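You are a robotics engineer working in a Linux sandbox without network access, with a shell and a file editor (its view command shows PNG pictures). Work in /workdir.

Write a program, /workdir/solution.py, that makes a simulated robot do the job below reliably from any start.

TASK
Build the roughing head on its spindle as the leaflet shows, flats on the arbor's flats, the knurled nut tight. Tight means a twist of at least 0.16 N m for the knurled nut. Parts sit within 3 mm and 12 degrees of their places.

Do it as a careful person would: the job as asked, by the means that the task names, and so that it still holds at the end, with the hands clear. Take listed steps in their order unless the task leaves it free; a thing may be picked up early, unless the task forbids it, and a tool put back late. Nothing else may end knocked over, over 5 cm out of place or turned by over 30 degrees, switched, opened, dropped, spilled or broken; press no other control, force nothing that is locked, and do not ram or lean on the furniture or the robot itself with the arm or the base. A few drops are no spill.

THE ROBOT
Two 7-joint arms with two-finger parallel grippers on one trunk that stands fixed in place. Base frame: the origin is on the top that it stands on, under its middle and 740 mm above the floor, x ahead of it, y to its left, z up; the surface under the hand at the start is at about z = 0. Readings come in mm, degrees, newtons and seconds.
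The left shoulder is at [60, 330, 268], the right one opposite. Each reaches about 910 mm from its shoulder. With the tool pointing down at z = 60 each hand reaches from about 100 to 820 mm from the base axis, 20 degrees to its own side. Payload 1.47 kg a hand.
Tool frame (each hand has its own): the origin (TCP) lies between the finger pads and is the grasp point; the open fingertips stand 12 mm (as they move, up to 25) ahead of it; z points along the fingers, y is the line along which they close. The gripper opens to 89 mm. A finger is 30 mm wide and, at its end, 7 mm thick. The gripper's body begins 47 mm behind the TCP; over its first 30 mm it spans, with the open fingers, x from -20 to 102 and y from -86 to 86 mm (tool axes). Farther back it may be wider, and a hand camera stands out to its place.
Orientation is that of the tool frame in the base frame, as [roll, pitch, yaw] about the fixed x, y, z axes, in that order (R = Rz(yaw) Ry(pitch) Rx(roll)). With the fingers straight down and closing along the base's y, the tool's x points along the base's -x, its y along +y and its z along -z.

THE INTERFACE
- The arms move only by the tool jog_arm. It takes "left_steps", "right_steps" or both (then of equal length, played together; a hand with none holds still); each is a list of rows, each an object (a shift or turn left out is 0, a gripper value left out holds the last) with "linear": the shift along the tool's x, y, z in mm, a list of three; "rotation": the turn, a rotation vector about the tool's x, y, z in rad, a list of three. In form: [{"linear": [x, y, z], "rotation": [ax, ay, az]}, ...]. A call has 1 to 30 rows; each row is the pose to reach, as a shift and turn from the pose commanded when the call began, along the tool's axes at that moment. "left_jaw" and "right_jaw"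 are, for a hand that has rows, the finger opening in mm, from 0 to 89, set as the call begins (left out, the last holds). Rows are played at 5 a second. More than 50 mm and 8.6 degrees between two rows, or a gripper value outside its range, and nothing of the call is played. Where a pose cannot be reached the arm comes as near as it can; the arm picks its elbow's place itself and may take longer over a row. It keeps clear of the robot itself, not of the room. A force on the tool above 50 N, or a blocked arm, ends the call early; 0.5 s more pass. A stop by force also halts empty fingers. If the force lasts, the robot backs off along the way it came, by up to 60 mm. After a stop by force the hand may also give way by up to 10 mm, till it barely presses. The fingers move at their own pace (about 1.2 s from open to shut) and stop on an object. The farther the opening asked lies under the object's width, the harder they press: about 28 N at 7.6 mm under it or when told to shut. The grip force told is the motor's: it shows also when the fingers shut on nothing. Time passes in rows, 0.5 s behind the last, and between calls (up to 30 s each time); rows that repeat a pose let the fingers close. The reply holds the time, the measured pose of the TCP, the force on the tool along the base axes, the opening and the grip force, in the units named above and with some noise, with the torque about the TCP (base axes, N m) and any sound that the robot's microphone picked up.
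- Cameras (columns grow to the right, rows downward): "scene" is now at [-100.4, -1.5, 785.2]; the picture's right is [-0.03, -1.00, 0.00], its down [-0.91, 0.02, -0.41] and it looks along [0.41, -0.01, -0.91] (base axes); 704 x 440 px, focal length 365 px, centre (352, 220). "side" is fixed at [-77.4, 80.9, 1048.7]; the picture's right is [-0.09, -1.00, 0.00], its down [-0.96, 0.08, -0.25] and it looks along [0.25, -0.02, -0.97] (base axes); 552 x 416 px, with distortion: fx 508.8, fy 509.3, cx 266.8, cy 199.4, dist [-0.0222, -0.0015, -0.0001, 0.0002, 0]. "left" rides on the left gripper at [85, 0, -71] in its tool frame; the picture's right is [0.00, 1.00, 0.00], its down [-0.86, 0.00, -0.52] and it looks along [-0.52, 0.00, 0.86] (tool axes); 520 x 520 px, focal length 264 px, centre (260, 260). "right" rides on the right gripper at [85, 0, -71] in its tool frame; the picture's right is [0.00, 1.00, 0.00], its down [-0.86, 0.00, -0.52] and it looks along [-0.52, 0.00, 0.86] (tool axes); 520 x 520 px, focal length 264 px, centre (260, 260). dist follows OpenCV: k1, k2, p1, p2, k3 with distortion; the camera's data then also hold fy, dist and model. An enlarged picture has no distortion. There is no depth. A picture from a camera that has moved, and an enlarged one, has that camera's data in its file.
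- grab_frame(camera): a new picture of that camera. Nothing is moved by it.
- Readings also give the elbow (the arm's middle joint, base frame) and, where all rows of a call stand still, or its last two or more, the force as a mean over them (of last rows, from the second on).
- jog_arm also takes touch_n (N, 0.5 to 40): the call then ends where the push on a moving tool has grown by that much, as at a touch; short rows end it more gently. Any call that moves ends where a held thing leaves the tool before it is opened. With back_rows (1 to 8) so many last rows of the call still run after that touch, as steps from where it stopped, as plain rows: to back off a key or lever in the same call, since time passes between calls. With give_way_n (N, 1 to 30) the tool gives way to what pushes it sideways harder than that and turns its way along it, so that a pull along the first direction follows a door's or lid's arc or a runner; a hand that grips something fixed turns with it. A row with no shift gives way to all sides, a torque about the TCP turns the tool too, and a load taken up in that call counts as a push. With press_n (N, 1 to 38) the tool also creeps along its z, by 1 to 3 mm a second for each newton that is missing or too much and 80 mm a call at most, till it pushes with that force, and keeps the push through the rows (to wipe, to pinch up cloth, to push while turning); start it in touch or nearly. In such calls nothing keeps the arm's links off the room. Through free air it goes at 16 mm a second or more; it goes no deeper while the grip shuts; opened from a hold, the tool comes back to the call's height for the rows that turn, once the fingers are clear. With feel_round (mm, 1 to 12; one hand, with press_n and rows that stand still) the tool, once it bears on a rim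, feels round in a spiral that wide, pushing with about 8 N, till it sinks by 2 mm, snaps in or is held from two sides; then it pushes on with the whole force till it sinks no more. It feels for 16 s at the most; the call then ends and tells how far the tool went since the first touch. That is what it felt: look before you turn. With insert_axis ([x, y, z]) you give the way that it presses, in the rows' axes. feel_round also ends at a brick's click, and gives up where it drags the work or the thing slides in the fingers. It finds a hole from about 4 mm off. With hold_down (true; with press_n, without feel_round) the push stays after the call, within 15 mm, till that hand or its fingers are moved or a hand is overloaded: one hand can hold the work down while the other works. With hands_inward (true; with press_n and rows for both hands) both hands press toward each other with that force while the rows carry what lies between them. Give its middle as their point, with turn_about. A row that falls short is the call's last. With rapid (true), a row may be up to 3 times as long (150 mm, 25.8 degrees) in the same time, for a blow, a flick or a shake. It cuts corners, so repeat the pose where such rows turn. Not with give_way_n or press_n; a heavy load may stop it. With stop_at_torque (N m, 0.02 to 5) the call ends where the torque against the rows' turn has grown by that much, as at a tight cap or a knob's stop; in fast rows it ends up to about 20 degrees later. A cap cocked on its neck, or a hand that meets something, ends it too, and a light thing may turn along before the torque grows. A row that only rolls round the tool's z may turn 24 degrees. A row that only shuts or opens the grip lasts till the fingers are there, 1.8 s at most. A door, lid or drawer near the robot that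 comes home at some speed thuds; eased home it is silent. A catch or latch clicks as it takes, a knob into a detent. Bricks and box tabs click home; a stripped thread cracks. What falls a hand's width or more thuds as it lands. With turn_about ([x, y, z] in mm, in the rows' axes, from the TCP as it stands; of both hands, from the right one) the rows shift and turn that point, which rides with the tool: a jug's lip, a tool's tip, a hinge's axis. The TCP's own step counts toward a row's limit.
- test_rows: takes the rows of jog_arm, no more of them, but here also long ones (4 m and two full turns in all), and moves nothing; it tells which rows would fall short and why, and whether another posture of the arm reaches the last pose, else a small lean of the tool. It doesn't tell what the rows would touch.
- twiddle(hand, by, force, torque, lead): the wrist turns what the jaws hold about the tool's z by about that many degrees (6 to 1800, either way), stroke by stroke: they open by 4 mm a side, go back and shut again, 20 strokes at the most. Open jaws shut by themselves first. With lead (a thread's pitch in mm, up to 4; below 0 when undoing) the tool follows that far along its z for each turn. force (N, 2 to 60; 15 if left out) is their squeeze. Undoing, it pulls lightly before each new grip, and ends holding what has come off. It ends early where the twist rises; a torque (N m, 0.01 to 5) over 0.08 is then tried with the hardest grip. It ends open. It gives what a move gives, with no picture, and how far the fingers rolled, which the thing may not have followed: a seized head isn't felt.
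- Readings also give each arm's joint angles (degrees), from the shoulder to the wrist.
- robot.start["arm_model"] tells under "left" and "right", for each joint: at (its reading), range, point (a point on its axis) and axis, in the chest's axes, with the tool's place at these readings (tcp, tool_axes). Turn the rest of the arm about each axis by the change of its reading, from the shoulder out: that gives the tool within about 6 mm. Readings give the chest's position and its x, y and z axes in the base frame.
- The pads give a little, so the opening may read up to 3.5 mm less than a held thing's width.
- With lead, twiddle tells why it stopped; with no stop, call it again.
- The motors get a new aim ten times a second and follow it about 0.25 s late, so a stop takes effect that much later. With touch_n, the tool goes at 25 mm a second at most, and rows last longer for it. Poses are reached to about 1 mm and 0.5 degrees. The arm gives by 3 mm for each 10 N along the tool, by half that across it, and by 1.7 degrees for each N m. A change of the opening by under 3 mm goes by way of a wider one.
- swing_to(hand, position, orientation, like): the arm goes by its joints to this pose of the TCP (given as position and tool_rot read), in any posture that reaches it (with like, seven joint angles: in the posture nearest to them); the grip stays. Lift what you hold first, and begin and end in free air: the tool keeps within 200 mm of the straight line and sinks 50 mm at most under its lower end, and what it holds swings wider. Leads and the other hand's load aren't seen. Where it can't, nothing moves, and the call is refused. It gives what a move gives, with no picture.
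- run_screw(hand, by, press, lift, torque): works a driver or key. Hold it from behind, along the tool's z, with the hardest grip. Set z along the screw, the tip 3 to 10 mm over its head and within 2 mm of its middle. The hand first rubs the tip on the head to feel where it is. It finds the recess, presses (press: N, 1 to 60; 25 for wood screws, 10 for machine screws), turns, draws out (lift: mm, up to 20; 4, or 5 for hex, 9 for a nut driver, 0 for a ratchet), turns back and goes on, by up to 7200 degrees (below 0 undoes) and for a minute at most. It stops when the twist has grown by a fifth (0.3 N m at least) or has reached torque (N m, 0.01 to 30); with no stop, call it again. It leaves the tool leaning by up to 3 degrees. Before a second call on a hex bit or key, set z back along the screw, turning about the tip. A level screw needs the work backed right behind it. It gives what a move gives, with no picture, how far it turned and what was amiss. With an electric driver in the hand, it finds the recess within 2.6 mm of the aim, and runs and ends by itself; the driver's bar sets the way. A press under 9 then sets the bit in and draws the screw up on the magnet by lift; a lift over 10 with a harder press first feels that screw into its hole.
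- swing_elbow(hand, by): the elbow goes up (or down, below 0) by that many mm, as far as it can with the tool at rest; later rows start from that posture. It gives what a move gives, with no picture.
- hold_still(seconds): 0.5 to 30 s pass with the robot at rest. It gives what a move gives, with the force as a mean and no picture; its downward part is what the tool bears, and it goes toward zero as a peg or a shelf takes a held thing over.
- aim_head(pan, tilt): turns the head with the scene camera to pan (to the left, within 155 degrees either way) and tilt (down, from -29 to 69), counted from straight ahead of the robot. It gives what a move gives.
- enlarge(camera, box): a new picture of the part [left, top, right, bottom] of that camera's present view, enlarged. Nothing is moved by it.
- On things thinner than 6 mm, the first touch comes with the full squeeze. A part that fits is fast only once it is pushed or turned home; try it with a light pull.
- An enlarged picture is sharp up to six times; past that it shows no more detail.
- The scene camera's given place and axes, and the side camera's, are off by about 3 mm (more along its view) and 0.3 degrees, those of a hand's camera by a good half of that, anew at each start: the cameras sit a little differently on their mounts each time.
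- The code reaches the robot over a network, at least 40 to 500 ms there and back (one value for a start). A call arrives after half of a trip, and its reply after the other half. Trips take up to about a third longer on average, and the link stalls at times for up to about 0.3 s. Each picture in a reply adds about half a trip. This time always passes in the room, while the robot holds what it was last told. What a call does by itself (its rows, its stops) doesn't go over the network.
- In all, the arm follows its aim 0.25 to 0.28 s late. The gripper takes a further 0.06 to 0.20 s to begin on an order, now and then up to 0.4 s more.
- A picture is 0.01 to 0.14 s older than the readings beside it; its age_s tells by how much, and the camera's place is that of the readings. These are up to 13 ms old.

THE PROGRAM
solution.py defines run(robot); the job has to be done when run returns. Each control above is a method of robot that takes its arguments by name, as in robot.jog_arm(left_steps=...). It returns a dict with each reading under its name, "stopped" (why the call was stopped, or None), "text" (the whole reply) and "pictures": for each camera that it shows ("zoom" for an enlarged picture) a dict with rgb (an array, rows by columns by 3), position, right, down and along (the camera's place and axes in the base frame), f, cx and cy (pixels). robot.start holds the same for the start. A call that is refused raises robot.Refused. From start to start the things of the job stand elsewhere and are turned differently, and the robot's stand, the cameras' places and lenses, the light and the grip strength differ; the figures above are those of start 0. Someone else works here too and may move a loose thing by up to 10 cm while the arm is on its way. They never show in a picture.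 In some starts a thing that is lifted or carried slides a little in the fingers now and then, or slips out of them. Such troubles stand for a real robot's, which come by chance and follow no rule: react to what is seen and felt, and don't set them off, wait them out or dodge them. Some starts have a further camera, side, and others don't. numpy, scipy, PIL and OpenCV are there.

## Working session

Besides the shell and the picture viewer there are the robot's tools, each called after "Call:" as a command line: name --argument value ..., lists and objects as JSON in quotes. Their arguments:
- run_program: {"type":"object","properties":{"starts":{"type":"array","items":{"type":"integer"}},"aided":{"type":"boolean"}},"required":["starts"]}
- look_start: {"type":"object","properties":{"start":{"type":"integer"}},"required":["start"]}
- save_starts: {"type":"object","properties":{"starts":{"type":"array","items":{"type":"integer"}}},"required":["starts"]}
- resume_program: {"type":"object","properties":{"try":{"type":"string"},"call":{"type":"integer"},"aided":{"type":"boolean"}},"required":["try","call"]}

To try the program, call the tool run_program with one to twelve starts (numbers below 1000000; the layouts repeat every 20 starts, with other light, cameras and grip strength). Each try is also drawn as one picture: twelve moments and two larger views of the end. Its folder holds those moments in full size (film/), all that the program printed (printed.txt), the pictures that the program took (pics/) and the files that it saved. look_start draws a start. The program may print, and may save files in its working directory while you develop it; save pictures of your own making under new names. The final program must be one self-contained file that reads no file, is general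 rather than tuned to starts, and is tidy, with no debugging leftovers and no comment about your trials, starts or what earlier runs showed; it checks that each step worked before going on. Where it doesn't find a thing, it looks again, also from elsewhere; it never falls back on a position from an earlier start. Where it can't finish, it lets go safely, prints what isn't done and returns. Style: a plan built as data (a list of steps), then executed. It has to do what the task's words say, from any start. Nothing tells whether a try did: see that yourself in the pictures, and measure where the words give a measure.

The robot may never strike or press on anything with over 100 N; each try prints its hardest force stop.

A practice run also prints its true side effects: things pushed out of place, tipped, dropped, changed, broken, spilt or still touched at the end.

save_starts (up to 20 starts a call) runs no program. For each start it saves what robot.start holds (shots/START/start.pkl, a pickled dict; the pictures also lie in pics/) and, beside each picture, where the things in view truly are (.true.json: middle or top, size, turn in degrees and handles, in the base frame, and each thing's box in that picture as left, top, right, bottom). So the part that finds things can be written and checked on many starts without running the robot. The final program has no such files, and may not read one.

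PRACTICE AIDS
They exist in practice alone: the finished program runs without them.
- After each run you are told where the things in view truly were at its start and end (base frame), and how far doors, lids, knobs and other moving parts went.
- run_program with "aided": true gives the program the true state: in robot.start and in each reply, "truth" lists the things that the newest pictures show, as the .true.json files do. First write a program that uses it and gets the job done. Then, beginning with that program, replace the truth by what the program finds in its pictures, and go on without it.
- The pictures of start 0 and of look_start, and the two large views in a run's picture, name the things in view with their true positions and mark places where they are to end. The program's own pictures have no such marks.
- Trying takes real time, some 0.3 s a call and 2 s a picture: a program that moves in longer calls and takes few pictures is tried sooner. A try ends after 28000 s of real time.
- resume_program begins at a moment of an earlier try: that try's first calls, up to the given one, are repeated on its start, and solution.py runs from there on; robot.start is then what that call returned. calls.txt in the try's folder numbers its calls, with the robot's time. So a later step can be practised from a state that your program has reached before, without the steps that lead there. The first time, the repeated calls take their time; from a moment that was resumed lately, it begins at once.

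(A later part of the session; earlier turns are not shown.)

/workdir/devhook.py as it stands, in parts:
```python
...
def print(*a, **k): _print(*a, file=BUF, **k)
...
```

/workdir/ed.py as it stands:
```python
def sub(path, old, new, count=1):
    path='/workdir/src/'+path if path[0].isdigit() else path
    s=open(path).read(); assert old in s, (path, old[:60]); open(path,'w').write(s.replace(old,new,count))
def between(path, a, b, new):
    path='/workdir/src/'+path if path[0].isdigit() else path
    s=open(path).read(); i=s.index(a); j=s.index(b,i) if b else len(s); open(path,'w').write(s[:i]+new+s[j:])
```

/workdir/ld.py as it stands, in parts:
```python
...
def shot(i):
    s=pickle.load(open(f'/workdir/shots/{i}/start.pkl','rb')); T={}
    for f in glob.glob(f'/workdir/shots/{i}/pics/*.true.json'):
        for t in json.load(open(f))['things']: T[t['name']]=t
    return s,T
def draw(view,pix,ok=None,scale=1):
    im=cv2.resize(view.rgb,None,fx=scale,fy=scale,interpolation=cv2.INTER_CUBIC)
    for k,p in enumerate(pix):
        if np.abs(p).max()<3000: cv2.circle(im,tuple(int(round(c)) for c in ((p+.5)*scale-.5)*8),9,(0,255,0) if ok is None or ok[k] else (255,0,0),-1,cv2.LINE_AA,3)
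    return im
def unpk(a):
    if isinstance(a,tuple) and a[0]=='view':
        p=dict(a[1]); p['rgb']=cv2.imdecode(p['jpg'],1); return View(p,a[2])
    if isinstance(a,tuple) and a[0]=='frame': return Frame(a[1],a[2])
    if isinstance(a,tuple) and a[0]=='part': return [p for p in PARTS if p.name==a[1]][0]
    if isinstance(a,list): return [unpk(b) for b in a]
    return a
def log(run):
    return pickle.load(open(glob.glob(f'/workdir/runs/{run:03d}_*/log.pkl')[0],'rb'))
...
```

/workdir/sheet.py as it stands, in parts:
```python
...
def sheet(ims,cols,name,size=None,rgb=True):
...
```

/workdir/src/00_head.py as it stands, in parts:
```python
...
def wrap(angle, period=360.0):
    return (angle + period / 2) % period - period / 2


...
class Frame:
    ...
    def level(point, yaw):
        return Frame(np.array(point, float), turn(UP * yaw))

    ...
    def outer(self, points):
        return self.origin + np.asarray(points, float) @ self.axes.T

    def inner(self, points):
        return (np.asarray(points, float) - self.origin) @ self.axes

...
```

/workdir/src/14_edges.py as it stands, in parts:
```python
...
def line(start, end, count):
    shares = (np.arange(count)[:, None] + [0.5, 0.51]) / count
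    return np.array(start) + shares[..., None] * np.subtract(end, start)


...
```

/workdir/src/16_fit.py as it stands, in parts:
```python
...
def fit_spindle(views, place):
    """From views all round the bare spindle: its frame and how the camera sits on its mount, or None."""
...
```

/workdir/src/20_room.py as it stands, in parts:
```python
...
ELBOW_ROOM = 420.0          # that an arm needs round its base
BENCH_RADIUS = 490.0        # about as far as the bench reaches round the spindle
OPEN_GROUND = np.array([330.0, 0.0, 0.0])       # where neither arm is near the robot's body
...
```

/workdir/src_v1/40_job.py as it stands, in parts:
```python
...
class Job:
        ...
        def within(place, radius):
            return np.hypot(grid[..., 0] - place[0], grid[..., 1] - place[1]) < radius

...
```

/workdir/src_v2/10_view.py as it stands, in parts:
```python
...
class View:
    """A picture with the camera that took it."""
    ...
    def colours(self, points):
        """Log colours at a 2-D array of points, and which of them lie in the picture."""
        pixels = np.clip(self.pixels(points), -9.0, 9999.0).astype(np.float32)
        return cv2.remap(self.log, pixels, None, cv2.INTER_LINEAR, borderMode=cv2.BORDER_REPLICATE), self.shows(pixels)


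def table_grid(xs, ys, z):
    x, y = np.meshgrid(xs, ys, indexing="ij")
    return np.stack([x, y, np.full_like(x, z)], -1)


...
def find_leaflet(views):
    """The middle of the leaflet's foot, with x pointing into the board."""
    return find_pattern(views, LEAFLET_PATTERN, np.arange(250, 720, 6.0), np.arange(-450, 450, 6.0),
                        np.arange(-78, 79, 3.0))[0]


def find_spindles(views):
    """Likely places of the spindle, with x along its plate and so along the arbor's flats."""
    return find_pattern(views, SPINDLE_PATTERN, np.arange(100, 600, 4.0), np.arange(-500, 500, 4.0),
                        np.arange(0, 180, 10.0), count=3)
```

```bash
cd /workdir && sed -n 1,290p src/40_job.py
```

```text
# ------------------------------------------------------------------ the work

class Job:
    """What is known of the bench, and the things that the robot does on it."""

    def __init__(self, robot):
        self.robot = robot
        self.arms = [Arm(robot, "left"), Arm(robot, "right")]
        self.arm = self.fitter = None       # the arm at work, and the one that builds the head
        self.leaflet = self.spindle = None
        self.board = self.wall = None
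        self.bins = []
        self.places = {}        # the middle of each loose part's top face
        self.misses = []        # (part, place) where a close look found no such part
        self.false_spindles = []
        self.tried_grasps = []
        self.held = None        # the part in the hand, and its frame in the tool's
        self.built = []

    # ---- getting about

    def other(self, arm):
        return self.arms[arm is self.arms[0]]

    @property
    def furniture(self):
        return [self.board, self.wall, *self.bins]

    @property
    def free_arms(self):
        """The arms that can work without bringing their elbow to the bench's wall."""
        room = [self.wall.distance(arm.base) for arm in self.arms]
        return [arm for arm, space in zip(self.arms, room) if space >= min(ELBOW_ROOM, max(room))]

    def obstacles(self, but=None):
        parts = [Block.post(place, part.radius + 2, part.height) for part, place in self.places.items() if part != but]
        trunk = [Block.post((0, 0), 58, 700), Block(Frame.level([20, 0, 110], 0), (58, 35, 35))]
        return self.furniture + spindle_blocks(self.spindle, self.built) + parts + trunk + [Block.post(arm.base, 68, 330) for arm in self.arms]

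    def travel(self, goal, jaw=None):
        """Takes the working hand to a pose at carrying height or above, over the leaflet if need be."""
        arm = self.arm
        arm.rise()
        if clearance(self.furniture, arm.way(arm.tool, goal), 89) < min(15, clearance(self.furniture, [arm.tool, goal], 89) - 1):
            arm.rise(BOARD_TOP + 70)
            arm.move(drawn_back(goal, max(BOARD_TOP + 70, goal.origin[2])))
        arm.move(goal, jaw)

    def use(self, arm):
        """Puts this arm to work, or none, and the other to rest in its working posture."""
        if self.arm not in (None, arm):
            if not self.arm.tool.resembles(self.arm.rest, 10, 5):
                self.travel(self.arm.rest)
            if self.arm.drift > 45:
                self.arm.swing(self.arm.rest)
        self.arm = arm

    def mind_posture(self):
        if self.arm and self.arm.drift > 75:
            self.use(None)

    def rest_poses(self, arm):
        """Poses up and out of the way that an arm can swing to without passing near the wall."""
        start = np.array([apart(arm.tool.origin, arm.base), arm.azimuth(arm.tool.origin)])
        for radius, outward, height in ((380, 55, 480), (380, 80, 480), (300, 55, 500), (200, 20, 580), (200, 0, 580),
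                                        (200, -20, 580), (200, -35, 580), (200, -50, 580)):
            sweep = [arm.base + r * heading(a) + UP * height for r, a in np.linspace(start, (radius, arm.side * outward), 8)[2:]]
            if min(block.distance(np.array(sweep)).min() for block in self.furniture) > 125:
                yield hand_pose(sweep[-1], arm.side * outward)

    def rest_arms(self):
        """Brings both arms into their working posture, up and out of the way."""
        for arm in self.arms:
            spot = arm.base + min(apart(arm.tool.origin, arm.base), 320.0) * heading(arm.azimuth(arm.tool.origin))
            arm.shift_to(at_height(arm.tool.origin, max(arm.tool.origin[2], 400)))
            arm.shift_to(at_height(spot, 470))
        for arm in self.arms * 2:
            arm.rest = arm.rest or next((pose for pose in self.rest_poses(arm) if arm.swing(pose)), None)
        if any(arm.rest is None for arm in self.arms):
            raise Setback("an arm didn't get into its working posture")

    # ---- finding things

    def head_view(self):
        return View(self.robot.grab_frame(camera="scene")["pictures"]["scene"])

    def overview(self):
        """A head picture with both arms at rest, which also tells where the bins stand."""
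        self.use(None)
        view = self.head_view()
        self.bins = find_bins(view) or self.bins
        return view

    def head_views(self):
        """Pictures with the head turned this way and that."""
        pan, tilt = self.robot.start["head pan, tilt"]
        views = []
        for aim in ((pan + 35, 55), (pan - 35, 55), (pan, tilt)):
            self.robot.aim_head(pan=float(aim[0]), tilt=float(aim[1]))
            views.append(self.head_view())
        return views

    def hand_views(self):
        """Pictures from the hands, from high over the bench."""
        views = []
        for arm in self.free_arms:
            for azimuth in arm.side * np.array([20, -25, -65]):
                pose = hand_pose(arm.base + 380 * heading(azimuth) + UP * 360, azimuth, -12)
                if clearance(self.furniture, [pose], 89) > 30:
                    self.use(arm)
                    if arm.reaches(pose):
                        self.travel(pose, 89)
                        views.append(arm.look())
        return views

    def find_fixtures(self, views):
        score, leaflet = find_leaflet(views)
        spindles = [spindle for fit, spindle in find_spindles(views) if fit > 0.3 and leaflet.inner(spindle.origin)[0] < -60]
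        if score < 0.4 or not spindles:
            return False
        self.leaflet = leaflet
        self.spindle = min(spindles, key=lambda spindle: sum(apart(spindle.origin, place) < 30 for place in self.false_spindles))
        self.board, self.wall = leaflet_block(leaflet), wall_block(leaflet, self.spindle)
        return True

    def vacant(self, points):
        """Where on the bench a loose part can lie."""
        out = within(points, (0, 0), 58) | ~within(points, self.spindle.origin, BENCH_RADIUS)
        out |= (np.abs(self.spindle.inner(points)[..., :2]) < (64, 49)).all(-1)
        out |= (self.leaflet.inner(points)[..., 0] > 0) & (np.abs(self.leaflet.inner(points)[..., 1]) < BOARD_HALF_WIDTH + 5)
        for block in (self.wall, *self.bins):
            out |= block.distance(points) < 5
        for arm in self.arms:
            out |= within(points, arm.base, 75)
        return ~out

    def chances(self, part, grid):
        """Weights for the table: more where the part last lay, none where it can't lie or was twice looked for in vain."""
        free = self.vacant(grid)
        for other, place in self.places.items():
            if part == NUT and other != NUT:
                free &= ~within(grid, place, other.radius + 5)
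        misses = sum(within(grid, place, 15) for other, place in self.misses if other == part)
        stays = within(grid, self.places[part], 20) if part in self.places else 0
        return free * (misses < 2) * (1 + stays) / (1 + misses)

    def hidden(self, view, grid):
        """Where the leaflet, the spindle or the robot hides the table from a camera."""
        board = self.board
        eye, spots = board.frame.inner(view.camera.origin), board.frame.inner(grid)
        share = (-15 - eye[0]) / (spots[..., :1] - eye[0] + 1e-6)
        out = (share[..., 0] > 0) & (share[..., 0] < 1) & (np.abs(eye + share * (spots - eye))[..., 1:] < board.half[1:]).all(-1)
        eye, middle = view.camera.origin, self.spindle.origin
        posts = [(middle, 30, 36), (middle, 22, 60), ((20, 0), 45, 145)] + [(arm.base, 50, 330) for arm in self.arms]
        for place, radius, top in posts + [(middle, part.radius, part.seat + part.height / 2) for part in self.built]:
            ray = (eye - grid)[..., :2] * min((top - SIGHT_HEIGHT) / (eye[2] - SIGHT_HEIGHT), 1)
            share = np.clip(((place[:2] - grid[..., :2]) * ray).sum(-1) / ((ray * ray).sum(-1) + 1e-6), 0, 1)
            out |= within(grid[..., :2] + share[..., None] * ray, place, radius)
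        return out

    def sight(self, views, parts, least, **where):
        """Notes where these parts lie, and where others clearly lie now. Returns those that don't show."""
        missing, loose = [], [part for part in PARTS if part in parts or part in self.places]
        for group in ([part for part in loose if part.keyed], [part for part in loose if not part.keyed]):
            found = sight_parts(views, group, self.chances, self.hidden, **where) if group else {}
            for part, (score, place) in found.items():
                if score > max(least if part in parts else 0.75, 0 if part.keyed else 0.5):
                    self.places[part] = at_height(place, part.height)
                elif part in parts:
                    missing.append(part)
        return missing

    def sight_near(self, part, place):
        """Looks for a part round about a place under the working hand, and tells whether it shows."""
        area = (place[0] - 150, place[0] + 150, place[1] - 150, place[1] + 150)
        return not self.sight([self.arm.look(place, 150)], [part], 0.45, area=area)

    def forget(self, part):
        self.misses.append((part, self.places.pop(part)))

    def search(self, parts):
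        """Looks for parts all over the bench: with the head, then from many places with the hands as well."""
        parts = self.sight([self.overview()], parts, 0.45)
        if parts:
            parts = self.sight(self.head_views() + self.hand_views(), parts, 0.1)
        if parts:
            self.misses.clear()
            raise Setback(f"the {parts[0].name} is nowhere to be seen")

    def survey(self):
        """Finds the leaflet, the spindle and the parts, and picks the arm that builds the head."""
        views = [View(self.robot.start["pictures"][name]) for name in ("scene", "left", "right")]
        if not self.find_fixtures(views) and not self.find_fixtures(views[1:] + self.head_views()):
            raise Setback("the spindle or the leaflet is nowhere to be seen")
        if any(arm.rest is None for arm in self.arms):
            self.rest_arms()
        missing = self.sight(views + [self.overview()], PARTS, 0.6)
        if missing:
            self.search(missing)

        def burden(arm):
            beyond = sum(apart(place, arm.base) > FARTHEST or apart(place, self.other(arm).base) < 215 for place in self.places.values())
            return beyond + abs(apart(self.spindle.origin, arm.base) - 430) / 250

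        self.fitter = min(self.free_arms, key=burden)

    def measure_spindle(self):
        """Looks at the bare spindle from all round, which also tells how the camera sits on the hand."""
        arm, views = self.fitter, []
        self.use(arm)
        for twists in ((-110, -85, -60), (-35, -20), (35, 20), (110, 85, 60)):
            poses = [hand_pose(at_height(self.spindle.origin, 198), arm.azimuth(self.spindle.origin) + twist) for twist in twists]
            pose = next((pose for pose in poses if clearance(self.furniture, [pose], 89) > 20 and arm.reaches(pose)), None)
            if pose:
                self.travel(pose, 89)
                views.append(arm.look(at_height(self.spindle.origin, 45), 92))
        fit = fit_spindle(views, self.spindle.origin) if len(views) > 2 else None
        if fit is None:
            self.false_spindles.append(self.spindle.origin)
            self.use(None)
            self.find_fixtures(self.head_views() + views)
            raise Setback("the spindle didn't show clearly")
        self.spindle, arm.mount = fit

    # ---- picking up and putting down

    def choose_grasp(self, part, frame):
        """Puts an arm to work and returns the yaw and lean that take a part with most room to spare, or None."""
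        place, blocks, opening = frame.origin, self.obstacles(but=part), 2 * part.radius + 20
        firm = [block for block in blocks if block is not self.board]
        leans = [lean for lean in LEANS if abs(lean) <= 20 or frame.tilt < 120]
        options = []
        for arm, lean, twist in product(self.free_arms, leans, range(-140, 141, 10)):
            yaw = arm.azimuth(place) + twist
            pose = grasp_pose(part, frame, yaw, lean)
            if not arm.spans(pose) or abs(pose.axes[:, 1] @ frame.axes[:, 2]) > 0.11:
                continue
            room = clearance(blocks, way_down(pose), opening)
            if room > -3 or room > -12 and clearance(firm, way_down(pose), opening) > 0:
                crowding = max(20 - room, 0) / 2 + max(6 - room, 0) * 3 + max(280 - apart(place, self.other(arm).base), 0) / 8 \
                    + max(250 - apart(pose.outer([0, 0, -WRIST]), arm.base), 0) / 3
                askew = abs(slant(pose.inverse() @ frame))
                detour = askew / 3 + 20 * (askew > MOST_SLANT) + 12 * (frame.tilt < LEVEL and (arm is not self.fitter or lean != 0))
                repeats = sum(pose.resembles(tried, 12, 25) for tried in self.tried_grasps)
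                options.append((abs(twist) / 30 + crowding + detour + 6 * repeats, arm, yaw, lean, pose))
        for _, arm, yaw, lean, pose in sorted(options, key=lambda option: option[0])[:80]:
            self.use(arm)
            if arm.reaches(drawn_back(pose, CARRY_HEIGHT), pose):
                self.tried_grasps.append(pose)
                return yaw, lean
        return None

    def hover(self, part, frame):
        """Brings an open hand high over a part. Returns the yaw and lean of the grasp, or None if there is none."""
        choice = self.choose_grasp(part, frame)
        if choice:
            self.travel(drawn_back(grasp_pose(part, frame, *choice), CARRY_HEIGHT), 2 * part.radius + 20)
        return choice

    def sink_towards(self, grasp):
        self.arm.feel_along(drawn_back(grasp, grasp.origin[2] + 50), 7, 15)

    def look_round(self, part, place):
        """The frame of a part that may have tumbled, from three pictures taken high over it, or None."""
        arm, start = self.arm, self.arm.tool
        views, blocks = [arm.look(place, part.radius + 30)], self.obstacles(but=part)
        for roll, shift in ((50, 0), (-50, 0), (0, 60), (0, -60), (90, 0), (-90, 0)):
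            pose = start.nudged([0, shift, 0, 0, 0, roll])
            if len(views) < 3 and arm.spans(pose) and clearance(blocks, [pose], arm.reading("opening")) > 12 and arm.reaches(pose):
                arm.move(pose)
                views.append(arm.look(place, part.radius + 30))
        frame = fit_tumbled_part(views, part, place)
        return frame if frame and self.vacant(part.middle(frame)) else None

    def has_moved(self, part, place):
        return self.sight_near(part, place) and apart(place, self.places[part]) > 15

    def approach(self, part):
        """Brings a hand just over a part, wherever and however that now lies. Returns its frame and the grasp's yaw and lean."""
        for _ in range(8):
            if part not in self.places:
                self.search([part])
            place = self.places[part]
            choice = self.hover(part, Frame.level(place, 0))
            if choice:
                if self.has_moved(part, place):
                    continue
                place = self.places[part]
```

```bash
cd /workdir && sed -n 291,560p src/40_job.py
```

```text
                self.sink_towards(grasp_pose(part, Frame.level(place, 0), *choice))
                frame = fit_lying_part(self.arm.look(place, part.face + 16), part, place)
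                if frame:
                    return frame, choice
                self.arm.rise()
                if self.has_moved(part, place):
                    continue
                frame = self.look_round(part, place)
                choice = frame and self.hover(part, frame)
            if choice:
                self.sink_towards(grasp_pose(part, frame, *choice))
                return frame, choice
            self.forget(part)
        raise Setback(f"no hand gets a clear view of the {part.name}")

    def grip(self, part, frame, grasp):
        arm = self.arm
        if arm.feel_along(grasp, 7, 8) in (None, FELL_SHORT) and arm.tool.origin[2] > grasp.origin[2] + 3:
            arm.feel_along(grasp, 7, 4)
        if arm.tool.origin[2] > grasp.origin[2] + 3.5:
            raise Setback(f"the fingers didn't get down round the {part.name}")
        arm.settle(grasp, 1.2)
        if not -4.5 < arm.set_jaw(2 * part.radius - 12) - 2 * part.radius < 2:
            raise Setback(f"the fingers didn't get hold of the {part.name}")
        self.places.pop(part, None)
        self.held = part, arm.tool.inverse() @ frame

    def release(self):
        part, self.held = self.held[0], None
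        self.arm.set_jaw(2 * part.radius + 16)

    def measure_held(self):
        """Looks how the part sits in the fingers now, and returns its frame in the tool's."""
        arm, (part, frame) = self.arm, self.held
        expected = arm.tool @ frame
        view = arm.look(expected.origin - 3 * UP, part.face + 14)
        found = fit_part(view, part, expected, 7, np.arange(-12, 4.1, 2))
        if found is None:
            raise Setback(f"the {part.name} doesn't show in the fingers")
        self.held = part, arm.lens @ view.told.inverse() @ found
        return self.held[1]

    def resting_at(self, spot, hand):
        """The hand, moved to where the held part or else a fingertip meets the table with the part over this spot."""
        part, frame = self.held
        lowest = min(part.lowest(hand @ frame), hand.outer(hand_points(2 * part.radius))[:, 2].min())
        return hand.shifted(at_height(spot - part.middle(hand @ frame), -lowest))

    def lay(self, pose):
        """Lowers the held part to the table and lets go."""
        arm, (part, frame) = self.arm, self.held
        for _ in range(2):
            if arm.tool.origin[2] > pose.origin[2] + 1.5:
                arm.feel_along(pose.shifted(-UP * 1.0), 4, 3)
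        self.places[part] = at_height(part.middle(arm.tool @ frame), part.height)
        self.release()
        arm.rise()

    def free_spots(self, part, blocks):
        """The roomiest spots that the fitting arm can reach from straight above, with their room."""
        spots = [(min(block.distance(spot) for block in blocks) - part.radius, spot)
                 for spot in table_grid(np.arange(160, 560, 30.0), np.arange(-360, 361, 30.0), 0.0).reshape(-1, 3)
                 if 270 < apart(spot, self.fitter.base) < 650 and self.leaflet.inner(spot)[0] < -90
                 and min(apart(spot, arm.base) for arm in self.arms) > 260 and apart(spot, self.spindle.origin) < 330]
        return sorted(spots, key=lambda spot: -spot[0])[:80]

    def set_down(self):
        """Puts the held part on a free spot: flat if the hand can lean far enough, else on its rim for a second grasp."""
        arm, (part, frame) = self.arm, self.held
        lean, blocks, options = laying_lean(frame), self.obstacles(but=part), []
        twists = range(-90, 91, 30) if lean > -45 else (-115, -100, -85, 85, 100, 115)
        for (room, spot), twist in product(self.free_spots(part, blocks), twists):
            yaw = arm.azimuth(spot) + twist
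            poses = [self.resting_at(spot, hand_pose(spot, yaw, lean))]
            if abs(slant(frame)) > MOST_SLANT:
                poses.append(grasp_pose(part, poses[0] @ frame, yaw, np.copysign(32, slant(frame))))
            if arm.spans(poses[0]):
                space = min(clearance(blocks, way_down(pose), 2 * part.radius + 20) + 10 * k for k, pose in enumerate(poses))
                if space > 5:
                    options.append((apart(spot, arm.tool.origin) / 20 + abs(twist) / 30 - min(room, 50) - min(space, 30), poses[0]))
        for _, pose in sorted(options, key=lambda option: option[0])[:40]:
            if arm.reaches(drawn_back(pose, CARRY_HEIGHT), pose):
                self.travel(drawn_back(pose, CARRY_HEIGHT))
                arm.move(drawn_back(pose, pose.origin[2] + 25))
                return self.lay(pose)
        raise Setback(f"there is no room to put the {part.name} down")

    def fetch(self, part):
        """Ends with the part right way up in the fitting hand, held from straight above."""
        for _ in range(6):
            frame, (yaw, lean) = self.approach(part)
            self.grip(part, frame, grasp_pose(part, frame, yaw, lean))
            self.arm.rise()
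            if self.arm is self.fitter and not lean and frame.tilt < LEVEL:
                return
            self.set_down()
        raise Setback(f"the {part.name} doesn't come to lie where the fitting arm can take it")

    # ---- building

    def holding_at(self, place, yaw):
        """The tool's pose that holds the part level, with the middle of its underside at this place."""
        part, frame = self.held
        return Frame.level(place + UP * part.height, yaw) @ frame.inverse()

    def part_yaw(self, tool_yaw):
        return tool_yaw - self.held[1].inverse().yaw

    def over_arbor(self, height, yaw):
        return self.holding_at(self.spindle.origin + UP * height, yaw)

    def held_height(self):
        part, frame = self.held
        return (self.arm.tool @ frame).origin[2] - part.height

    def bring_to_arbor(self):
        """Holds the part just over the arbor's tip, flats in line with the arbor's, and returns its yaw."""
        arm, part, height = self.arm, self.held[0], ARBOR_TIP + 26
        for _ in range(3):
            ahead = self.part_yaw(arm.azimuth(self.spindle.origin))
            yaws = [self.spindle.yaw, self.spindle.yaw + 180] if part.keyed else [ahead + 70, ahead + 40]
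            yaw = next((yaw for yaw in sorted(yaws, key=lambda yaw: abs(wrap(yaw - ahead)) * part.keyed)
                        if arm.reaches(self.over_arbor(height, yaw), self.over_arbor(part.seat, yaw))), None)
            if yaw is None:
                break
            self.travel(self.over_arbor(height, yaw))
            frame = self.measure_held()
            if abs(frame.origin[0]) > 11 or frame.axes[2, 2] > -np.cos(np.radians(12)):
                raise Setback(f"the {part.name} has slid too far in the fingers")
            now = (arm.tool @ frame).yaw
            if abs(wrap(yaw - now, 180)) < 15:
                yaw = now + wrap(yaw - now, 180)
                arm.move(self.over_arbor(ARBOR_TIP + 4, yaw))
                arm.settle(self.over_arbor(ARBOR_TIP + 3, yaw), 0.7)
                return yaw
        raise Setback(f"the arm can't turn the {part.name} to fit the arbor")

    def over_spindle(self, twist, height=CARRY_HEIGHT):
        return hand_pose(self.spindle.origin + UP * height, self.fitter.azimuth(self.spindle.origin) + twist)

    def look_at_arbor(self, part):
        """How high this part's underside is on the arbor, or None if it shows there from neither of two sides."""
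        self.use(self.fitter)
        arm, middle = self.arm, self.spindle.origin
        arm.rise()
        twist = arm.twist(arm.tool) if apart(arm.tool.origin, middle) < 10 else 0.0
        for pose in (self.over_spindle(twist), self.over_spindle(twist - np.copysign(50, twist))):
            if not arm.tool.resembles(pose, 10, 5) or arm.reading("opening") < 2 * part.radius:
                self.travel(pose, 2 * part.radius + 16)
            height = height_on_arbor(arm.look(middle + UP * (part.seat + part.height + ARBOR_TIP) / 2, 48), part, self.spindle)
            if height is not None:
                return height
        return None

    def lift_off(self, part, height):
        """Takes a part that hangs on the arbor off it again."""
        arm, frame = self.arm, self.spindle.shifted(UP * (height + part.height))
        grasp = grasp_pose(part, frame, arm.azimuth(frame.origin))
        self.travel(drawn_back(grasp, max(CARRY_HEIGHT, grasp.origin[2] + 25)), 2 * part.radius + 20)
        self.grip(part, frame, grasp)
        if arm.feel_along(self.over_arbor(ARBOR_TIP + 6, self.spindle.yaw), 15, 4):
            self.release()
            raise Setback(f"the {part.name} sticks on the arbor")

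    def slide_on(self, part):
        """Takes the held part over the shoulder where the flats begin and down to its seat."""
        arm, yaw = self.arm, self.bring_to_arbor()
        for tweak in (0, 0, 4, -4, 8, -8):
            if tweak:
                arm.move(self.over_arbor(self.held_height() + 3, yaw + tweak))
            arm.feel_along(self.over_arbor(SHOULDER - 6, yaw + tweak), 5, 2)
            if self.held_height() > SHOULDER - 4:
                arm.press(6, 1)
            if self.held_height() > SHOULDER - 4:
                arm.press(8, 0.6, feel_round=4)
            if self.held_height() <= SHOULDER - 4:
                break
        else:
            raise Setback(f"the {part.name} doesn't go over the arbor's flats")
        for _ in range(3):
            if self.held_height() > part.seat + 1.5:
                arm.press(8, 1 + (self.held_height() - part.seat) / 16)
        self.release()

    def start_nut(self, part):
        """Sets the held nut on the thread and turns it in a little."""
        arm, yaw = self.arm, self.bring_to_arbor()
        arm.feel_along(self.over_arbor(part.seat, yaw), 5, 2)
        arm.press(5, 1)
        if self.held_height() > THREAD_START + 3:
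            arm.press(8, 0.6, feel_round=4)
        if self.held_height() > THREAD_START + 3:
            raise Setback("the nut doesn't go over the arbor's tip")
        arm.follow([self.over_arbor(self.held_height(), yaw - turned) for turned in range(7, 141, 7)], press_n=5)
        self.release()

    def put_on(self, part):
        """Puts a part on the arbor: a flange or wheel down on its seat, the nut on the start of its thread."""
        self.mind_posture()
        work, highest = (self.slide_on, part.seat + 2.5) if part.keyed else (self.start_nut, THREAD_START + 2.5)
        height = None if part in self.places else self.look_at_arbor(part)
        if height is None or height > highest:
            if height is None:
                self.fetch(part)
            else:
                self.lift_off(part, height)
            work(part)
            height = self.look_at_arbor(part)
        if height is None or height > highest:
            raise Setback(f"the {part.name} isn't in its place on the arbor")
        self.built.append(part)

    def tighten(self, part):
        """Runs the nut down and tightens it, and checks that it bears on the flange."""
        self.mind_posture()
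        arm, tight = self.fitter, False
        for _ in range(7):
            height = self.look_at_arbor(part)
            if height is None:
                raise Setback("the nut doesn't show on the arbor")
            if tight and height < part.seat + 2:
                return
            grasp = grasp_pose(part, self.spindle.shifted(UP * (height + part.height)), self.over_spindle(45).yaw)
            arm.move(drawn_back(grasp, CARRY_HEIGHT), 2 * part.radius + 16)
            arm.feel_along(grasp, 7, 8)
            arm.settle(grasp, 0.8)
            stopped = arm.call("twiddle", hand=arm.name, by=1800, force=15, torque=NUT_TORQUE, lead=THREAD_PITCH)
            tight = "rose to the torque" in (stopped or "")
        raise Setback("the nut doesn't come tight on the flange")

    def withdraw(self):
        self.use(None)

    # ---- setbacks

    def recover(self):
        """Frees the working hand and lifts it; a part that it still holds is put down on the table."""
        arm = self.arm
        if arm is None:
            return
        if self.held and arm.reading("opening") > 2 * self.held[0].radius - 6:
            arm.rise()
            self.set_down()
        elif self.held:
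            part, self.held = self.held[0], None
            arm.rise()
            arm.set_jaw(89)
            self.sight_near(part, at_height(arm.tool.origin, 0))
        elif arm.tool.origin[2] < CARRY_HEIGHT - 5:
            arm.set_jaw(min(arm.reading("opening") + 12, 89))
            arm.rise()

    def let_go(self):
        """Lowers a part that couldn't be put anywhere else right where the hand is."""
        if self.held:
            self.lay(self.resting_at((self.arm.tool @ self.held[1]).origin, self.arm.tool))

    def attempt(self, action, *arguments):
        """Does something, and tells whether it worked."""
        try:
            action(self, *arguments)
        except (Setback, self.robot.Refused) as setback:
            print(f"Setback: {setback}")
            return False
        return True
```

```bash
cd /workdir && cat ld.py sheet.py; sed -n 1,40p runs/031_start236/trace.txt | cut -c1-200; cat t17.py | head -40
```

```text
import glob,pickle,json,sys,time
sys.path.insert(0,'/workdir')
from sheet import sheet
for _f in sorted(glob.glob('/workdir/src/*.py')): exec(compile(open(_f).read(),_f,'exec'))
np.set_printoptions(suppress=True,precision=2,linewidth=170)
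def shot(i):
    s=pickle.load(open(f'/workdir/shots/{i}/start.pkl','rb')); T={}
    for f in glob.glob(f'/workdir/shots/{i}/pics/*.true.json'):
        for t in json.load(open(f))['things']: T[t['name']]=t
    return s,T
def draw(view,pix,ok=None,scale=1):
    im=cv2.resize(view.rgb,None,fx=scale,fy=scale,interpolation=cv2.INTER_CUBIC)
    for k,p in enumerate(pix):
        if np.abs(p).max()<3000: cv2.circle(im,tuple(int(round(c)) for c in ((p+.5)*scale-.5)*8),9,(0,255,0) if ok is None or ok[k] else (255,0,0),-1,cv2.LINE_AA,3)
    return im
def unpk(a):
    if isinstance(a,tuple) and a[0]=='view':
        p=dict(a[1]); p['rgb']=cv2.imdecode(p['jpg'],1); return View(p,a[2])
    if isinstance(a,tuple) and a[0]=='frame': return Frame(a[1],a[2])
    if isinstance(a,tuple) and a[0]=='part': return [p for p in PARTS if p.name==a[1]][0]
    if isinstance(a,list): return [unpk(b) for b in a]
    return a
def log(run):
    return pickle.load(open(glob.glob(f'/workdir/runs/{run:03d}_*/log.pkl')[0],'rb'))
def refit(e):
    a=unpk(e[1]); r=fit_part(*a,**e[2]); G,o,met,sup=fit_part.last
    return r,draw(a[0],a[0].pixels(G.outer(o))[:,0],met)
import cv2,numpy as np
def sheet(ims,cols,name,size=None,rgb=True):
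    ims=[np.ascontiguousarray(i[...,::-1] if rgb and i.ndim==3 else i) for i in ims]
    ims=[cv2.cvtColor(i,cv2.COLOR_GRAY2BGR) if i.ndim==2 else i for i in ims]
    if size: ims=[cv2.resize(i,(size,int(size*i.shape[0]/i.shape[1])),interpolation=cv2.INTER_AREA) for i in ims]
    h=max(i.shape[0] for i in ims); w=max(i.shape[1] for i in ims)
    rows=-(-len(ims)//cols); o=np.zeros((rows*h,cols*w,3),np.uint8)
    for k,i in enumerate(ims): o[k//cols*h:k//cols*h+i.shape[0],k%cols*w:k%cols*w+i.shape[1]]=i
    cv2.imwrite('/workdir/v/'+name+'.png',o)
  6.8 l n1 [391.6 -7.7 412.2] tw-134 e[0. 0.1 0. ] J29/1/16 F[1 0 0] T0.01 o89.0
  8.9 l n4 [284.2 101.9 469.4] tw-134 e[0.1 0.2 -0.6] J28/-24/11 F[-1 0 0] T0.01 o89.0
  9.8 r n2 [394.6 -503.6 400.3] tw-153 e[-1.4 0.3 0.3] J-61/-20/26 F[0 0 -1] T0.00 o89.0
  11.0 r n3 [344.3 -476.8 470.3] tw-153 e[0.1 0.3 0.3] J-61/-26/21 F[0 -1 0] T0.03 o89.0
  14.5 l swing n0 [248.4 261.5 579.1] tw0 F[0 0 0] T-0.01 o89.0
  18.1 r swing n0 [278.1 -641.1 480.3] tw0 F[0 0 0] T0.00 o89.0
   SIGHT#0 back  0.70 [ 174. -104.] steel 2.12 [ 406. -422.] brass 2.23 [ 192. -252.] front 2.18 [ 510. -238.]
   SIGHT#1 knurl 1.62 [ 366. -280.]
  27.4 r n14 jaw=89 [345.8 -147.1 196. ] tw-110 e[1.8 0.9 -2. ] J-49/-67/62 F[0 0 0] T0.00 o89.0
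  30.6 r n12 jaw=89 [343.9 -150.3 198.9] tw-35 e[-0.1 -2.3 0.9] J-38/-53/58 F[0 1 0] T0.00 o89.0
  33.7 r n11 jaw=89 [343.6 -147.2 197.2] tw35 e[-0.4 0.8 -0.8] J-26/-40/51 F[0 0 0] T-0.03 o89.0
  36.9 r n12 jaw=89 [344.3 -148.6 197.5] tw110 e[0.3 -0.6 -0.5] J-9/-30/38 F[0 0 0] T0.02 o89.0
   SPINDLE#2 [ 344. -148.    0.] [ 345.91 -148.22  134.95    1.04    2.27    1.43    0.22    0.09   -0.01] [0.52 0.97 0.97 0.99]
  48.4 r n24 [294.6 -517. 410.4] tw28 e[-0.1 -0.2 1.7] J-67/-34/18 F[-1 0 0] T0.03 o89.0
  50.4 r n7 [278.2 -640.7 479.9] tw0 e[0.2 0.5 -0.1] J-81/-12/21 F[1 0 0] T-0.01 o89.0
Setback: the spindle didn't show clearly
  71.8 r n14 jaw=89 [344.6 -147.5 198.1] tw-110 e[0.6 0.5 0.1] J-35/-48/57 F[0 1 0] T-0.02 o89.0
  75.1 r n12 jaw=89 [345.3 -148.1 198.1] tw-35 e[1.3 -0.1 0.1] J-20/-36/47 F[1 0 0] T-0.01 o89.0
  78.1 r n11 jaw=89 [343.7 -148.6 198.4] tw35 e[-0.3 -0.6 0.4] J-4/-29/34 F[0 -1 0] T0.03 o89.0
  81.3 r n12 jaw=89 [344. -147.9 197.6] tw110 e[0. 0.1 -0.4] J8/-26/22 F[0 0 0] T0.02 o89.0
   SPINDLE#3 [ 344. -148.    0.] [ 345.76 -148.15  134.92    1.18    2.23    1.41    0.24    0.05    0.01] [0.98 0.97 0.96 0.98]
   grasp right yaw 9 lean 0 [ 366. -280.   16.] tilt 0
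  92.5 r n21 jaw=50 [365.9 -279.7 185.6] tw-0 e[-0.1 0.3 0.6] J-25/-34/32 F[0 0 0] T0.02 o50.2
   SIGHT#4 back  0.01 [ 408. -416.] steel 1.74 [ 406. -418.] brass 0.00 [ 220. -394.] front 0.00 [ 250. -378.]
   SIGHT#5 knurl 1.70 [ 366. -282.]
  97.7 r n8 touch=7 [365.6 -282.4 77.1] tw0 e[-0.4 -0.4 -1. ] J-29/-18/41 F[0 0 0] T-0.01 o50.2
   FIT#6 knurled nut [ 366.38 -281.42   17.27] yaw 0.1 tilt [-0.1  -0.11] met 0.98 1.00 sup 1.41 collar 0.07 
DROP found at 98 s [ 366. -282.   16.] right 0
> grip knurled nut  
  100.7 r n7 touch=7 [366.3 -281.9 28.7] tw0 e[0.7 -0.4 0.6] J-34/-5/46 F[1 0 0] T0.01 o50.2
  102.5 r n3 jaw=18 [366.4 -281.5 29.7] tw0 e[0.1 0.4 1. ] J-34/-5/45 F[1 0 0] T0.01 o27.4
  103.8 r n4 [365.9 -280.9 184.4] tw0 e[0.1 0.2 -0.6] J-26/-35/33 F[0 1 0] T-0.03 o27.4
> set_down
  107.9 r n1 [370.1 -300.7 184.7] tw0 e[-0.2 -0.6 -0.3] J-28/-34/31 F[0 0 -1] T0.01 o27.4
  109.3 r n4 [371.4 -301.4 54.7] tw0 e[0.7 -1.3 -0. ] J-35/-12/44 F[0 0 -1] T-0.04 o27.4
  112.0 r n9 touch=4 [369.9 -299.2 29.6] tw-0 e[-0.9 0.9 0.9] J-38/-5/46 F[0 0 0] T-0.02 o27.4 STOP 9: TOUCH
  113.5 r n3 jaw=46 [369.8 -299.2 29.5] tw-0 e[-0.1 0. -0.1] J-38/-5/46 F[0 -1 1] T0.01 o45.9
  114.9 r n4 [367.9 -299. 184.7] tw-0 e[-0.8 0. -0.3] J-29/-35/32 F[0 1 0] T0.03 o45.9
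   grasp right yaw 6 lean 0 [ 369.15 -299.14   16.  ] tilt 0
  117.5 r n1 jaw=50 [369.3 -299.2 185.6] tw-0 e[0.2 -0.1 0.6] J-29/-34/32 F[0 0 0] T-0.01 o49.9
from ld import *
for d in sorted(glob.glob('runs/030_*'))[4:]:
    L=pickle.load(open(d+'/log.pkl','rb')); e=[e for e in L if e[0]=='fit_spindle'][0]
    a=unpk(e[1]); t=time.process_time(); r=fit_spindle(a[0],a[1].origin); v,met,P=fit_spindle.last
    print(d[-3:],'rough',a[1].yaw,v[:3],np.array([m.mean() for m in met]),'%.1fs'%(time.process_time()-t))
```

```bash
cd /workdir && cat > t18.py <<'E'
from ld import *
L=pickle.load(open('runs/031_start236/log.pkl','rb')); ims=[]
for e in [e for e in L if e[0]=='fit_spindle']:
    a=unpk(e[1]); r=fit_spindle(a[0],a[1]); v,met,P=fit_spindle.last
    print({k:x for k,x in e[1][0][0][1].items() if k not in('jpg',)})
    ims+=[draw(a[0][0],P[0][:,0],met[0])]
sheet(ims,2,'a')
E
python t18.py
```

```text
{'position': array([ 364. , -229.6,  267.5]), 'right': array([-0.98, -0.22,  0.  ]), 'down': array([-0.19,  0.84,  0.51]), 'along': array([-0.11,  0.5 , -0.86]), 'f': 663.7, 'cx': 261.3, 'cy': 376.8, 'age_s': 0.116}
{'position': array([ 362.9, -230.1,  269. ]), 'right': array([-0.98, -0.22,  0.  ]), 'down': array([-0.19,  0.84,  0.52]), 'along': array([-0.11,  0.5 , -0.86]), 'f': 666.9, 'cx': 262.5, 'cy': 381.2, 'age_s': 0.121}
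```

View /workdir/v/a.png

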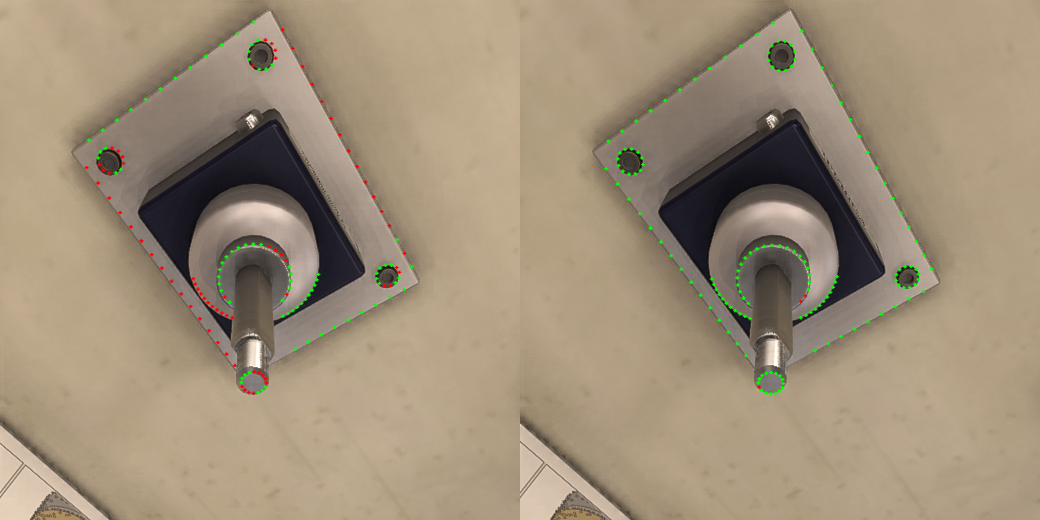

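```bash
cd /workdir && ls shots | sort -n | tr '\n' ' '; cat > t19.py <<'E'
from ld import *
ims=[]
for i in (0,1,2,3,9,10,14,16):
    s,T=shot(i)
    vs=[View(s['pictures'][n]) for n in ('scene','left','right')]
    sc,lf=find_leaflet(vs); sp=find_spindles(vs)[0][1]
    yaw=lf.yaw+wrap(sp.yaw-lf.yaw,90); F=Frame.level(sp.origin,yaw)
    g=table_grid(np.arange(600,-800,-4.),np.arange(900,-900,-4.),0.)
    v=vs[0]
    c,seen=v.colours(F.outer(g)); im=np.clip(np.exp(c)-8,0,255)*seen[...,None]
    if 'side' in s['pictures']:
        c2,s2=View(s['pictures']['side']).colours(F.outer(g)); im=np.where(seen[...,None],im,np.clip(np.exp(c2)-8,0,255)*s2[...,None])
    im=im.astype(np.uint8); cv2.circle(im,(225,150),int(490/4),(0,255,0),1)
    for y in (-600,600): cv2.line(im,(225+y//4,0),(225+y//4,349),(255,0,0),1)
    cv2.putText(im,str(i),(5,20),0,.7,(255,255,0),2); ims.append(im); print(i,list(T.keys()) if i==0 else '',F.inner(lf.origin),F.inner([0,0,0]))
sheet(ims,3,'a')
E
python t19.py
```

```text
0 1 2 3 4 5 6 7 8 9 10 11 12 13 14 15 16 17 18 19 20 21 22 23 24 25 26 27 28 29 30 31 32 33 34 35 36 37 38 39 40 41 42 43 44 45 46 47 48 49 50 51 52 53 54 55 56 57 58 59 0 ['back flange', 'steel wire wheel', 'brass wire wheel', 'front flange', 'knurled nut', 'leaflet'] [208.  14.   0.] [-192. -100.    0.]
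1  [184. 104.   0.] [-240.  152.    0.]
2  [190. 104.   0.] [-288.  152.    0.]
3  [148. 124.   0.] [-288.  100.    0.]
9  [200. 130.   0.] [-236.  100.    0.]
10  [205.39  -5.19   0.  ] [-171.45 -337.06    0.  ]
14  [147.79 160.57   0.  ] [-116.62 -257.22    0.  ]
16  [155.18 -76.04   0.  ] [-107.74  358.65    0.  ]
```

View /workdir/v/a.png

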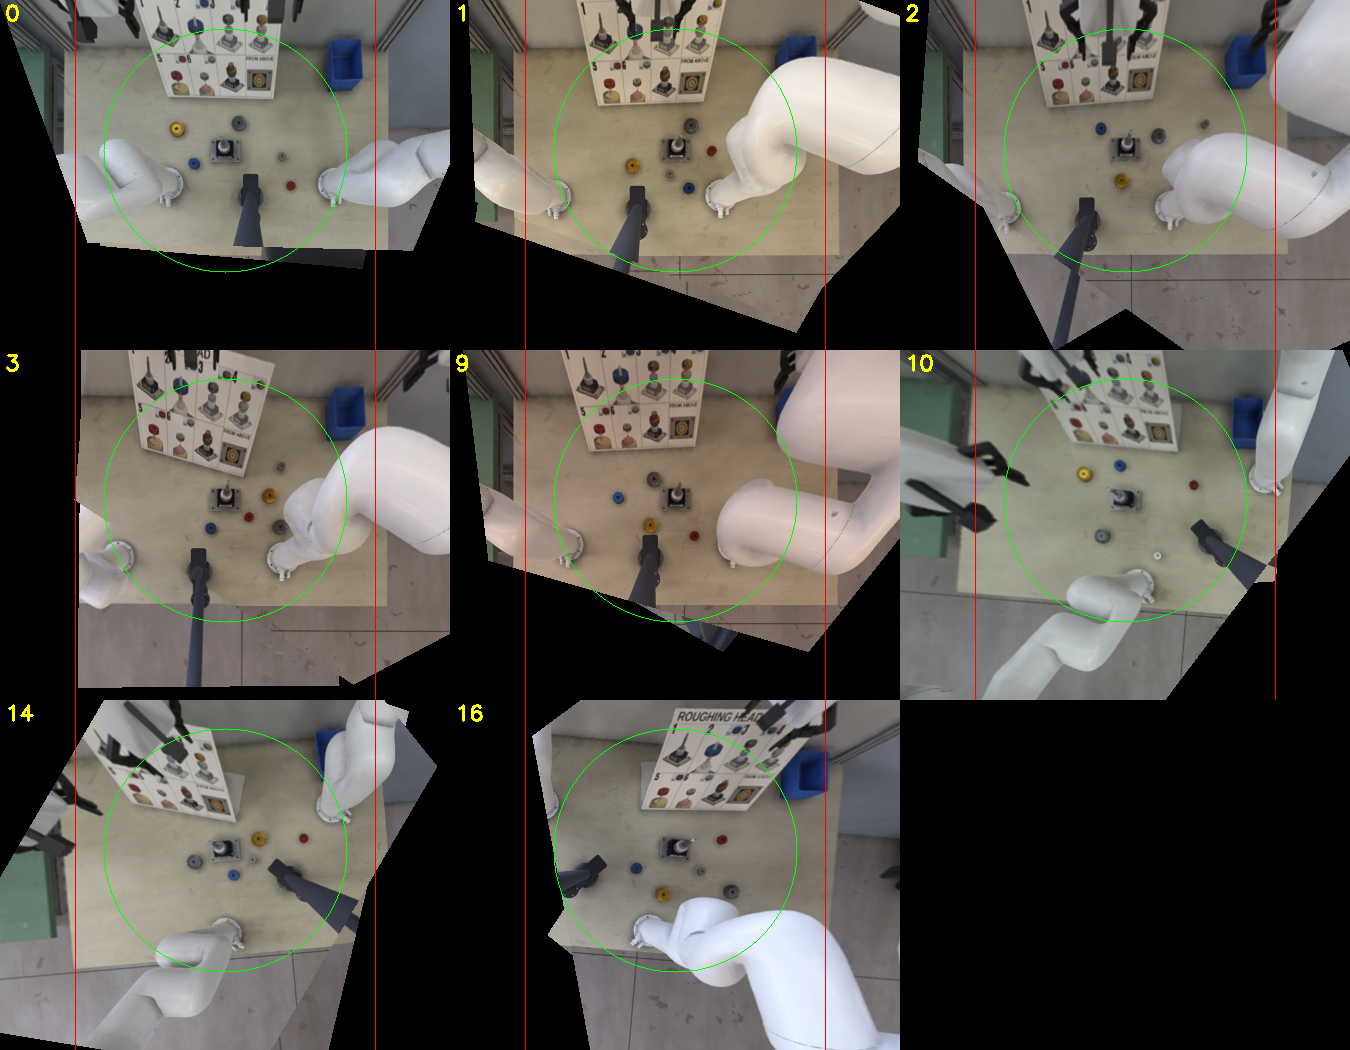

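```bash
cd /workdir && cat t16.py | head -50; python - <<'E'
from ed import *
sub('src/20_room.py','BENCH_RADIUS = 490.0        # about as far as the bench reaches round the spindle','BENCH = (620.0, 400.0)      # how far the bench reaches from the spindle, along its plate and across')
sub('src/40_job.py','''        out = within(points, (0, 0), 58) | ~within(points, self.spindle.origin, BENCH_RADIUS)
        out |= (np.abs(self.spindle.inner(points)[..., :2]) < (64, 49)).all(-1)
''','''        offset = np.abs(self.spindle.inner(points)[..., :2])
        out = (offset < (64, 49)).all(-1) | (offset > BENCH).any(-1) | within(points, (0, 0), 58)
''')
E
nproc
```

```text
import glob,pickle,cv2,numpy as np,sys
from solution import *
from sheet import sheet
def view(v):
    p=dict(v[1]); p['rgb']=cv2.imdecode(p['jpg'],1); return View(p,v[2])
ims=[]
for d in sorted(glob.glob('runs/02[89]_*')):
    L=pickle.load(open(d+'/log.pkl','rb')); V=[view(v) for v in L[0][1][0]]
    B=find_bins(V[-1]); print(d[5:],[(b.frame.origin[:2].round().tolist(),np.round(b.half[:2]).tolist(),round(b.frame.yaw)) for b in B])
    if int(d[-3:]) in (220,200,210,218,215,204):
        im=V[-1].rgb.copy()
        for b in B:
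            for z in (0,72):
                P=b.frame.outer([[sx*b.half[0],sy*b.half[1],z] for sx,sy in((1,1),(1,-1),(-1,-1),(-1,1))]); cv2.polylines(im,[V[-1].pixels(P).round().astype(np.int32)],True,(255,0,0),1)
        ims.append(im)
sheet(ims[:6],2,'bins',size=640)
2
```

Call:
save_starts --starts '[300,301,302,303,304,305,306,307,308,309,310,311,312,313,314,315,316,317,318,319]'

```text
shots/300: start.pkl, pics/000_scene.true.json, pics/000_right.true.json, pics/000_left.true.json, pics/000_side.true.json
shots/301: start.pkl, pics/000_scene.true.json, pics/000_right.true.json, pics/000_left.true.json, pics/000_side.true.json
shots/302: start.pkl, pics/000_scene.true.json, pics/000_right.true.json, pics/000_left.true.json, pics/000_side.true.json
shots/303: start.pkl, pics/000_scene.true.json, pics/000_right.true.json, pics/000_left.true.json, pics/000_side.true.json
shots/304: start.pkl, pics/000_scene.true.json, pics/000_right.true.json, pics/000_left.true.json, pics/000_side.true.json
shots/305: start.pkl, pics/000_scene.true.json, pics/000_right.true.json, pics/000_left.true.json, pics/000_side.true.json
shots/306: start.pkl, pics/000_scene.true.json, pics/000_right.true.json, pics/000_left.true.json, pics/000_side.true.json
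shots/307: start.pkl, pics/000_scene.true.json, pics/000_right.true.json, pics/000_left.true.json, pics/000_side.true.json
shots/308: start.pkl, pics/000_scene.true.json, pics/000_right.true.json, pics/000_left.true.json, pics/000_side.true.json
shots/309: start.pkl, pics/000_scene.true.json, pics/000_right.true.json, pics/000_left.true.json, pics/000_side.true.json
shots/310: start.pkl, pics/000_scene.true.json, pics/000_right.true.json, pics/000_left.true.json, pics/000_side.true.json
shots/311: start.pkl, pics/000_scene.true.json, pics/000_right.true.json, pics/000_left.true.json, pics/000_side.true.json
shots/312: start.pkl, pics/000_scene.true.json, pics/000_right.true.json, pics/000_left.true.json, pics/000_side.true.json
shots/313: start.pkl, pics/000_scene.true.json, pics/000_right.true.json, pics/000_left.true.json, pics/000_side.true.json
shots/314: start.pkl, pics/000_scene.true.json, pics/000_right.true.json, pics/000_left.true.json, pics/000_side.true.json
shots/315: start.pkl, pics/000_scene.true.json, pics/000_right.true.json, pics/000_left.true.json, pics/000_side.true.json
shots/316: start.pkl, pics/000_scene.true.json, pics/000_right.true.json, pics/000_left.true.json, pics/000_side.true.json
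shots/317: start.pkl, pics/000_scene.true.json, pics/000_right.true.json, pics/000_left.true.json, pics/000_side.true.json
shots/318: start.pkl, pics/000_scene.true.json, pics/000_right.true.json, pics/000_left.true.json, pics/000_side.true.json
shots/319: start.pkl, pics/000_scene.true.json, pics/000_right.true.json, pics/000_left.true.json, pics/000_side.true.json
```

Call:
save_starts --starts '[320,321,322,323,324,325,326,327,328,329,330,331,332,333,334,335,336,337,338,339]'

```text
shots/320: start.pkl, pics/000_scene.true.json, pics/000_right.true.json, pics/000_left.true.json, pics/000_side.true.json
shots/321: start.pkl, pics/000_scene.true.json, pics/000_right.true.json, pics/000_left.true.json, pics/000_side.true.json
shots/322: start.pkl, pics/000_scene.true.json, pics/000_right.true.json, pics/000_left.true.json, pics/000_side.true.json
shots/323: start.pkl, pics/000_scene.true.json, pics/000_right.true.json, pics/000_left.true.json, pics/000_side.true.json
shots/324: start.pkl, pics/000_scene.true.json, pics/000_right.true.json, pics/000_left.true.json, pics/000_side.true.json
shots/325: start.pkl, pics/000_scene.true.json, pics/000_right.true.json, pics/000_left.true.json, pics/000_side.true.json
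shots/326: start.pkl, pics/000_scene.true.json, pics/000_right.true.json, pics/000_left.true.json, pics/000_side.true.json
shots/327: start.pkl, pics/000_scene.true.json, pics/000_right.true.json, pics/000_left.true.json, pics/000_side.true.json
shots/328: start.pkl, pics/000_scene.true.json, pics/000_right.true.json, pics/000_left.true.json, pics/000_side.true.json
shots/329: start.pkl, pics/000_scene.true.json, pics/000_right.true.json, pics/000_left.true.json, pics/000_side.true.json
shots/330: start.pkl, pics/000_scene.true.json, pics/000_right.true.json, pics/000_left.true.json, pics/000_side.true.json
shots/331: start.pkl, pics/000_scene.true.json, pics/000_right.true.json, pics/000_left.true.json, pics/000_side.true.json
shots/332: start.pkl, pics/000_scene.true.json, pics/000_right.true.json, pics/000_left.true.json, pics/000_side.true.json
shots/333: start.pkl, pics/000_scene.true.json, pics/000_right.true.json, pics/000_left.true.json, pics/000_side.true.json
shots/334: start.pkl, pics/000_scene.true.json, pics/000_right.true.json, pics/000_left.true.json, pics/000_side.true.json
shots/335: start.pkl, pics/000_scene.true.json, pics/000_right.true.json, pics/000_left.true.json, pics/000_side.true.json
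shots/336: start.pkl, pics/000_scene.true.json, pics/000_right.true.json, pics/000_left.true.json, pics/000_side.true.json
shots/337: start.pkl, pics/000_scene.true.json, pics/000_right.true.json, pics/000_left.true.json, pics/000_side.true.json
shots/338: start.pkl, pics/000_scene.true.json, pics/000_right.true.json, pics/000_left.true.json, pics/000_side.true.json
shots/339: start.pkl, pics/000_scene.true.json, pics/000_right.true.json, pics/000_left.true.json, pics/000_side.true.json
```

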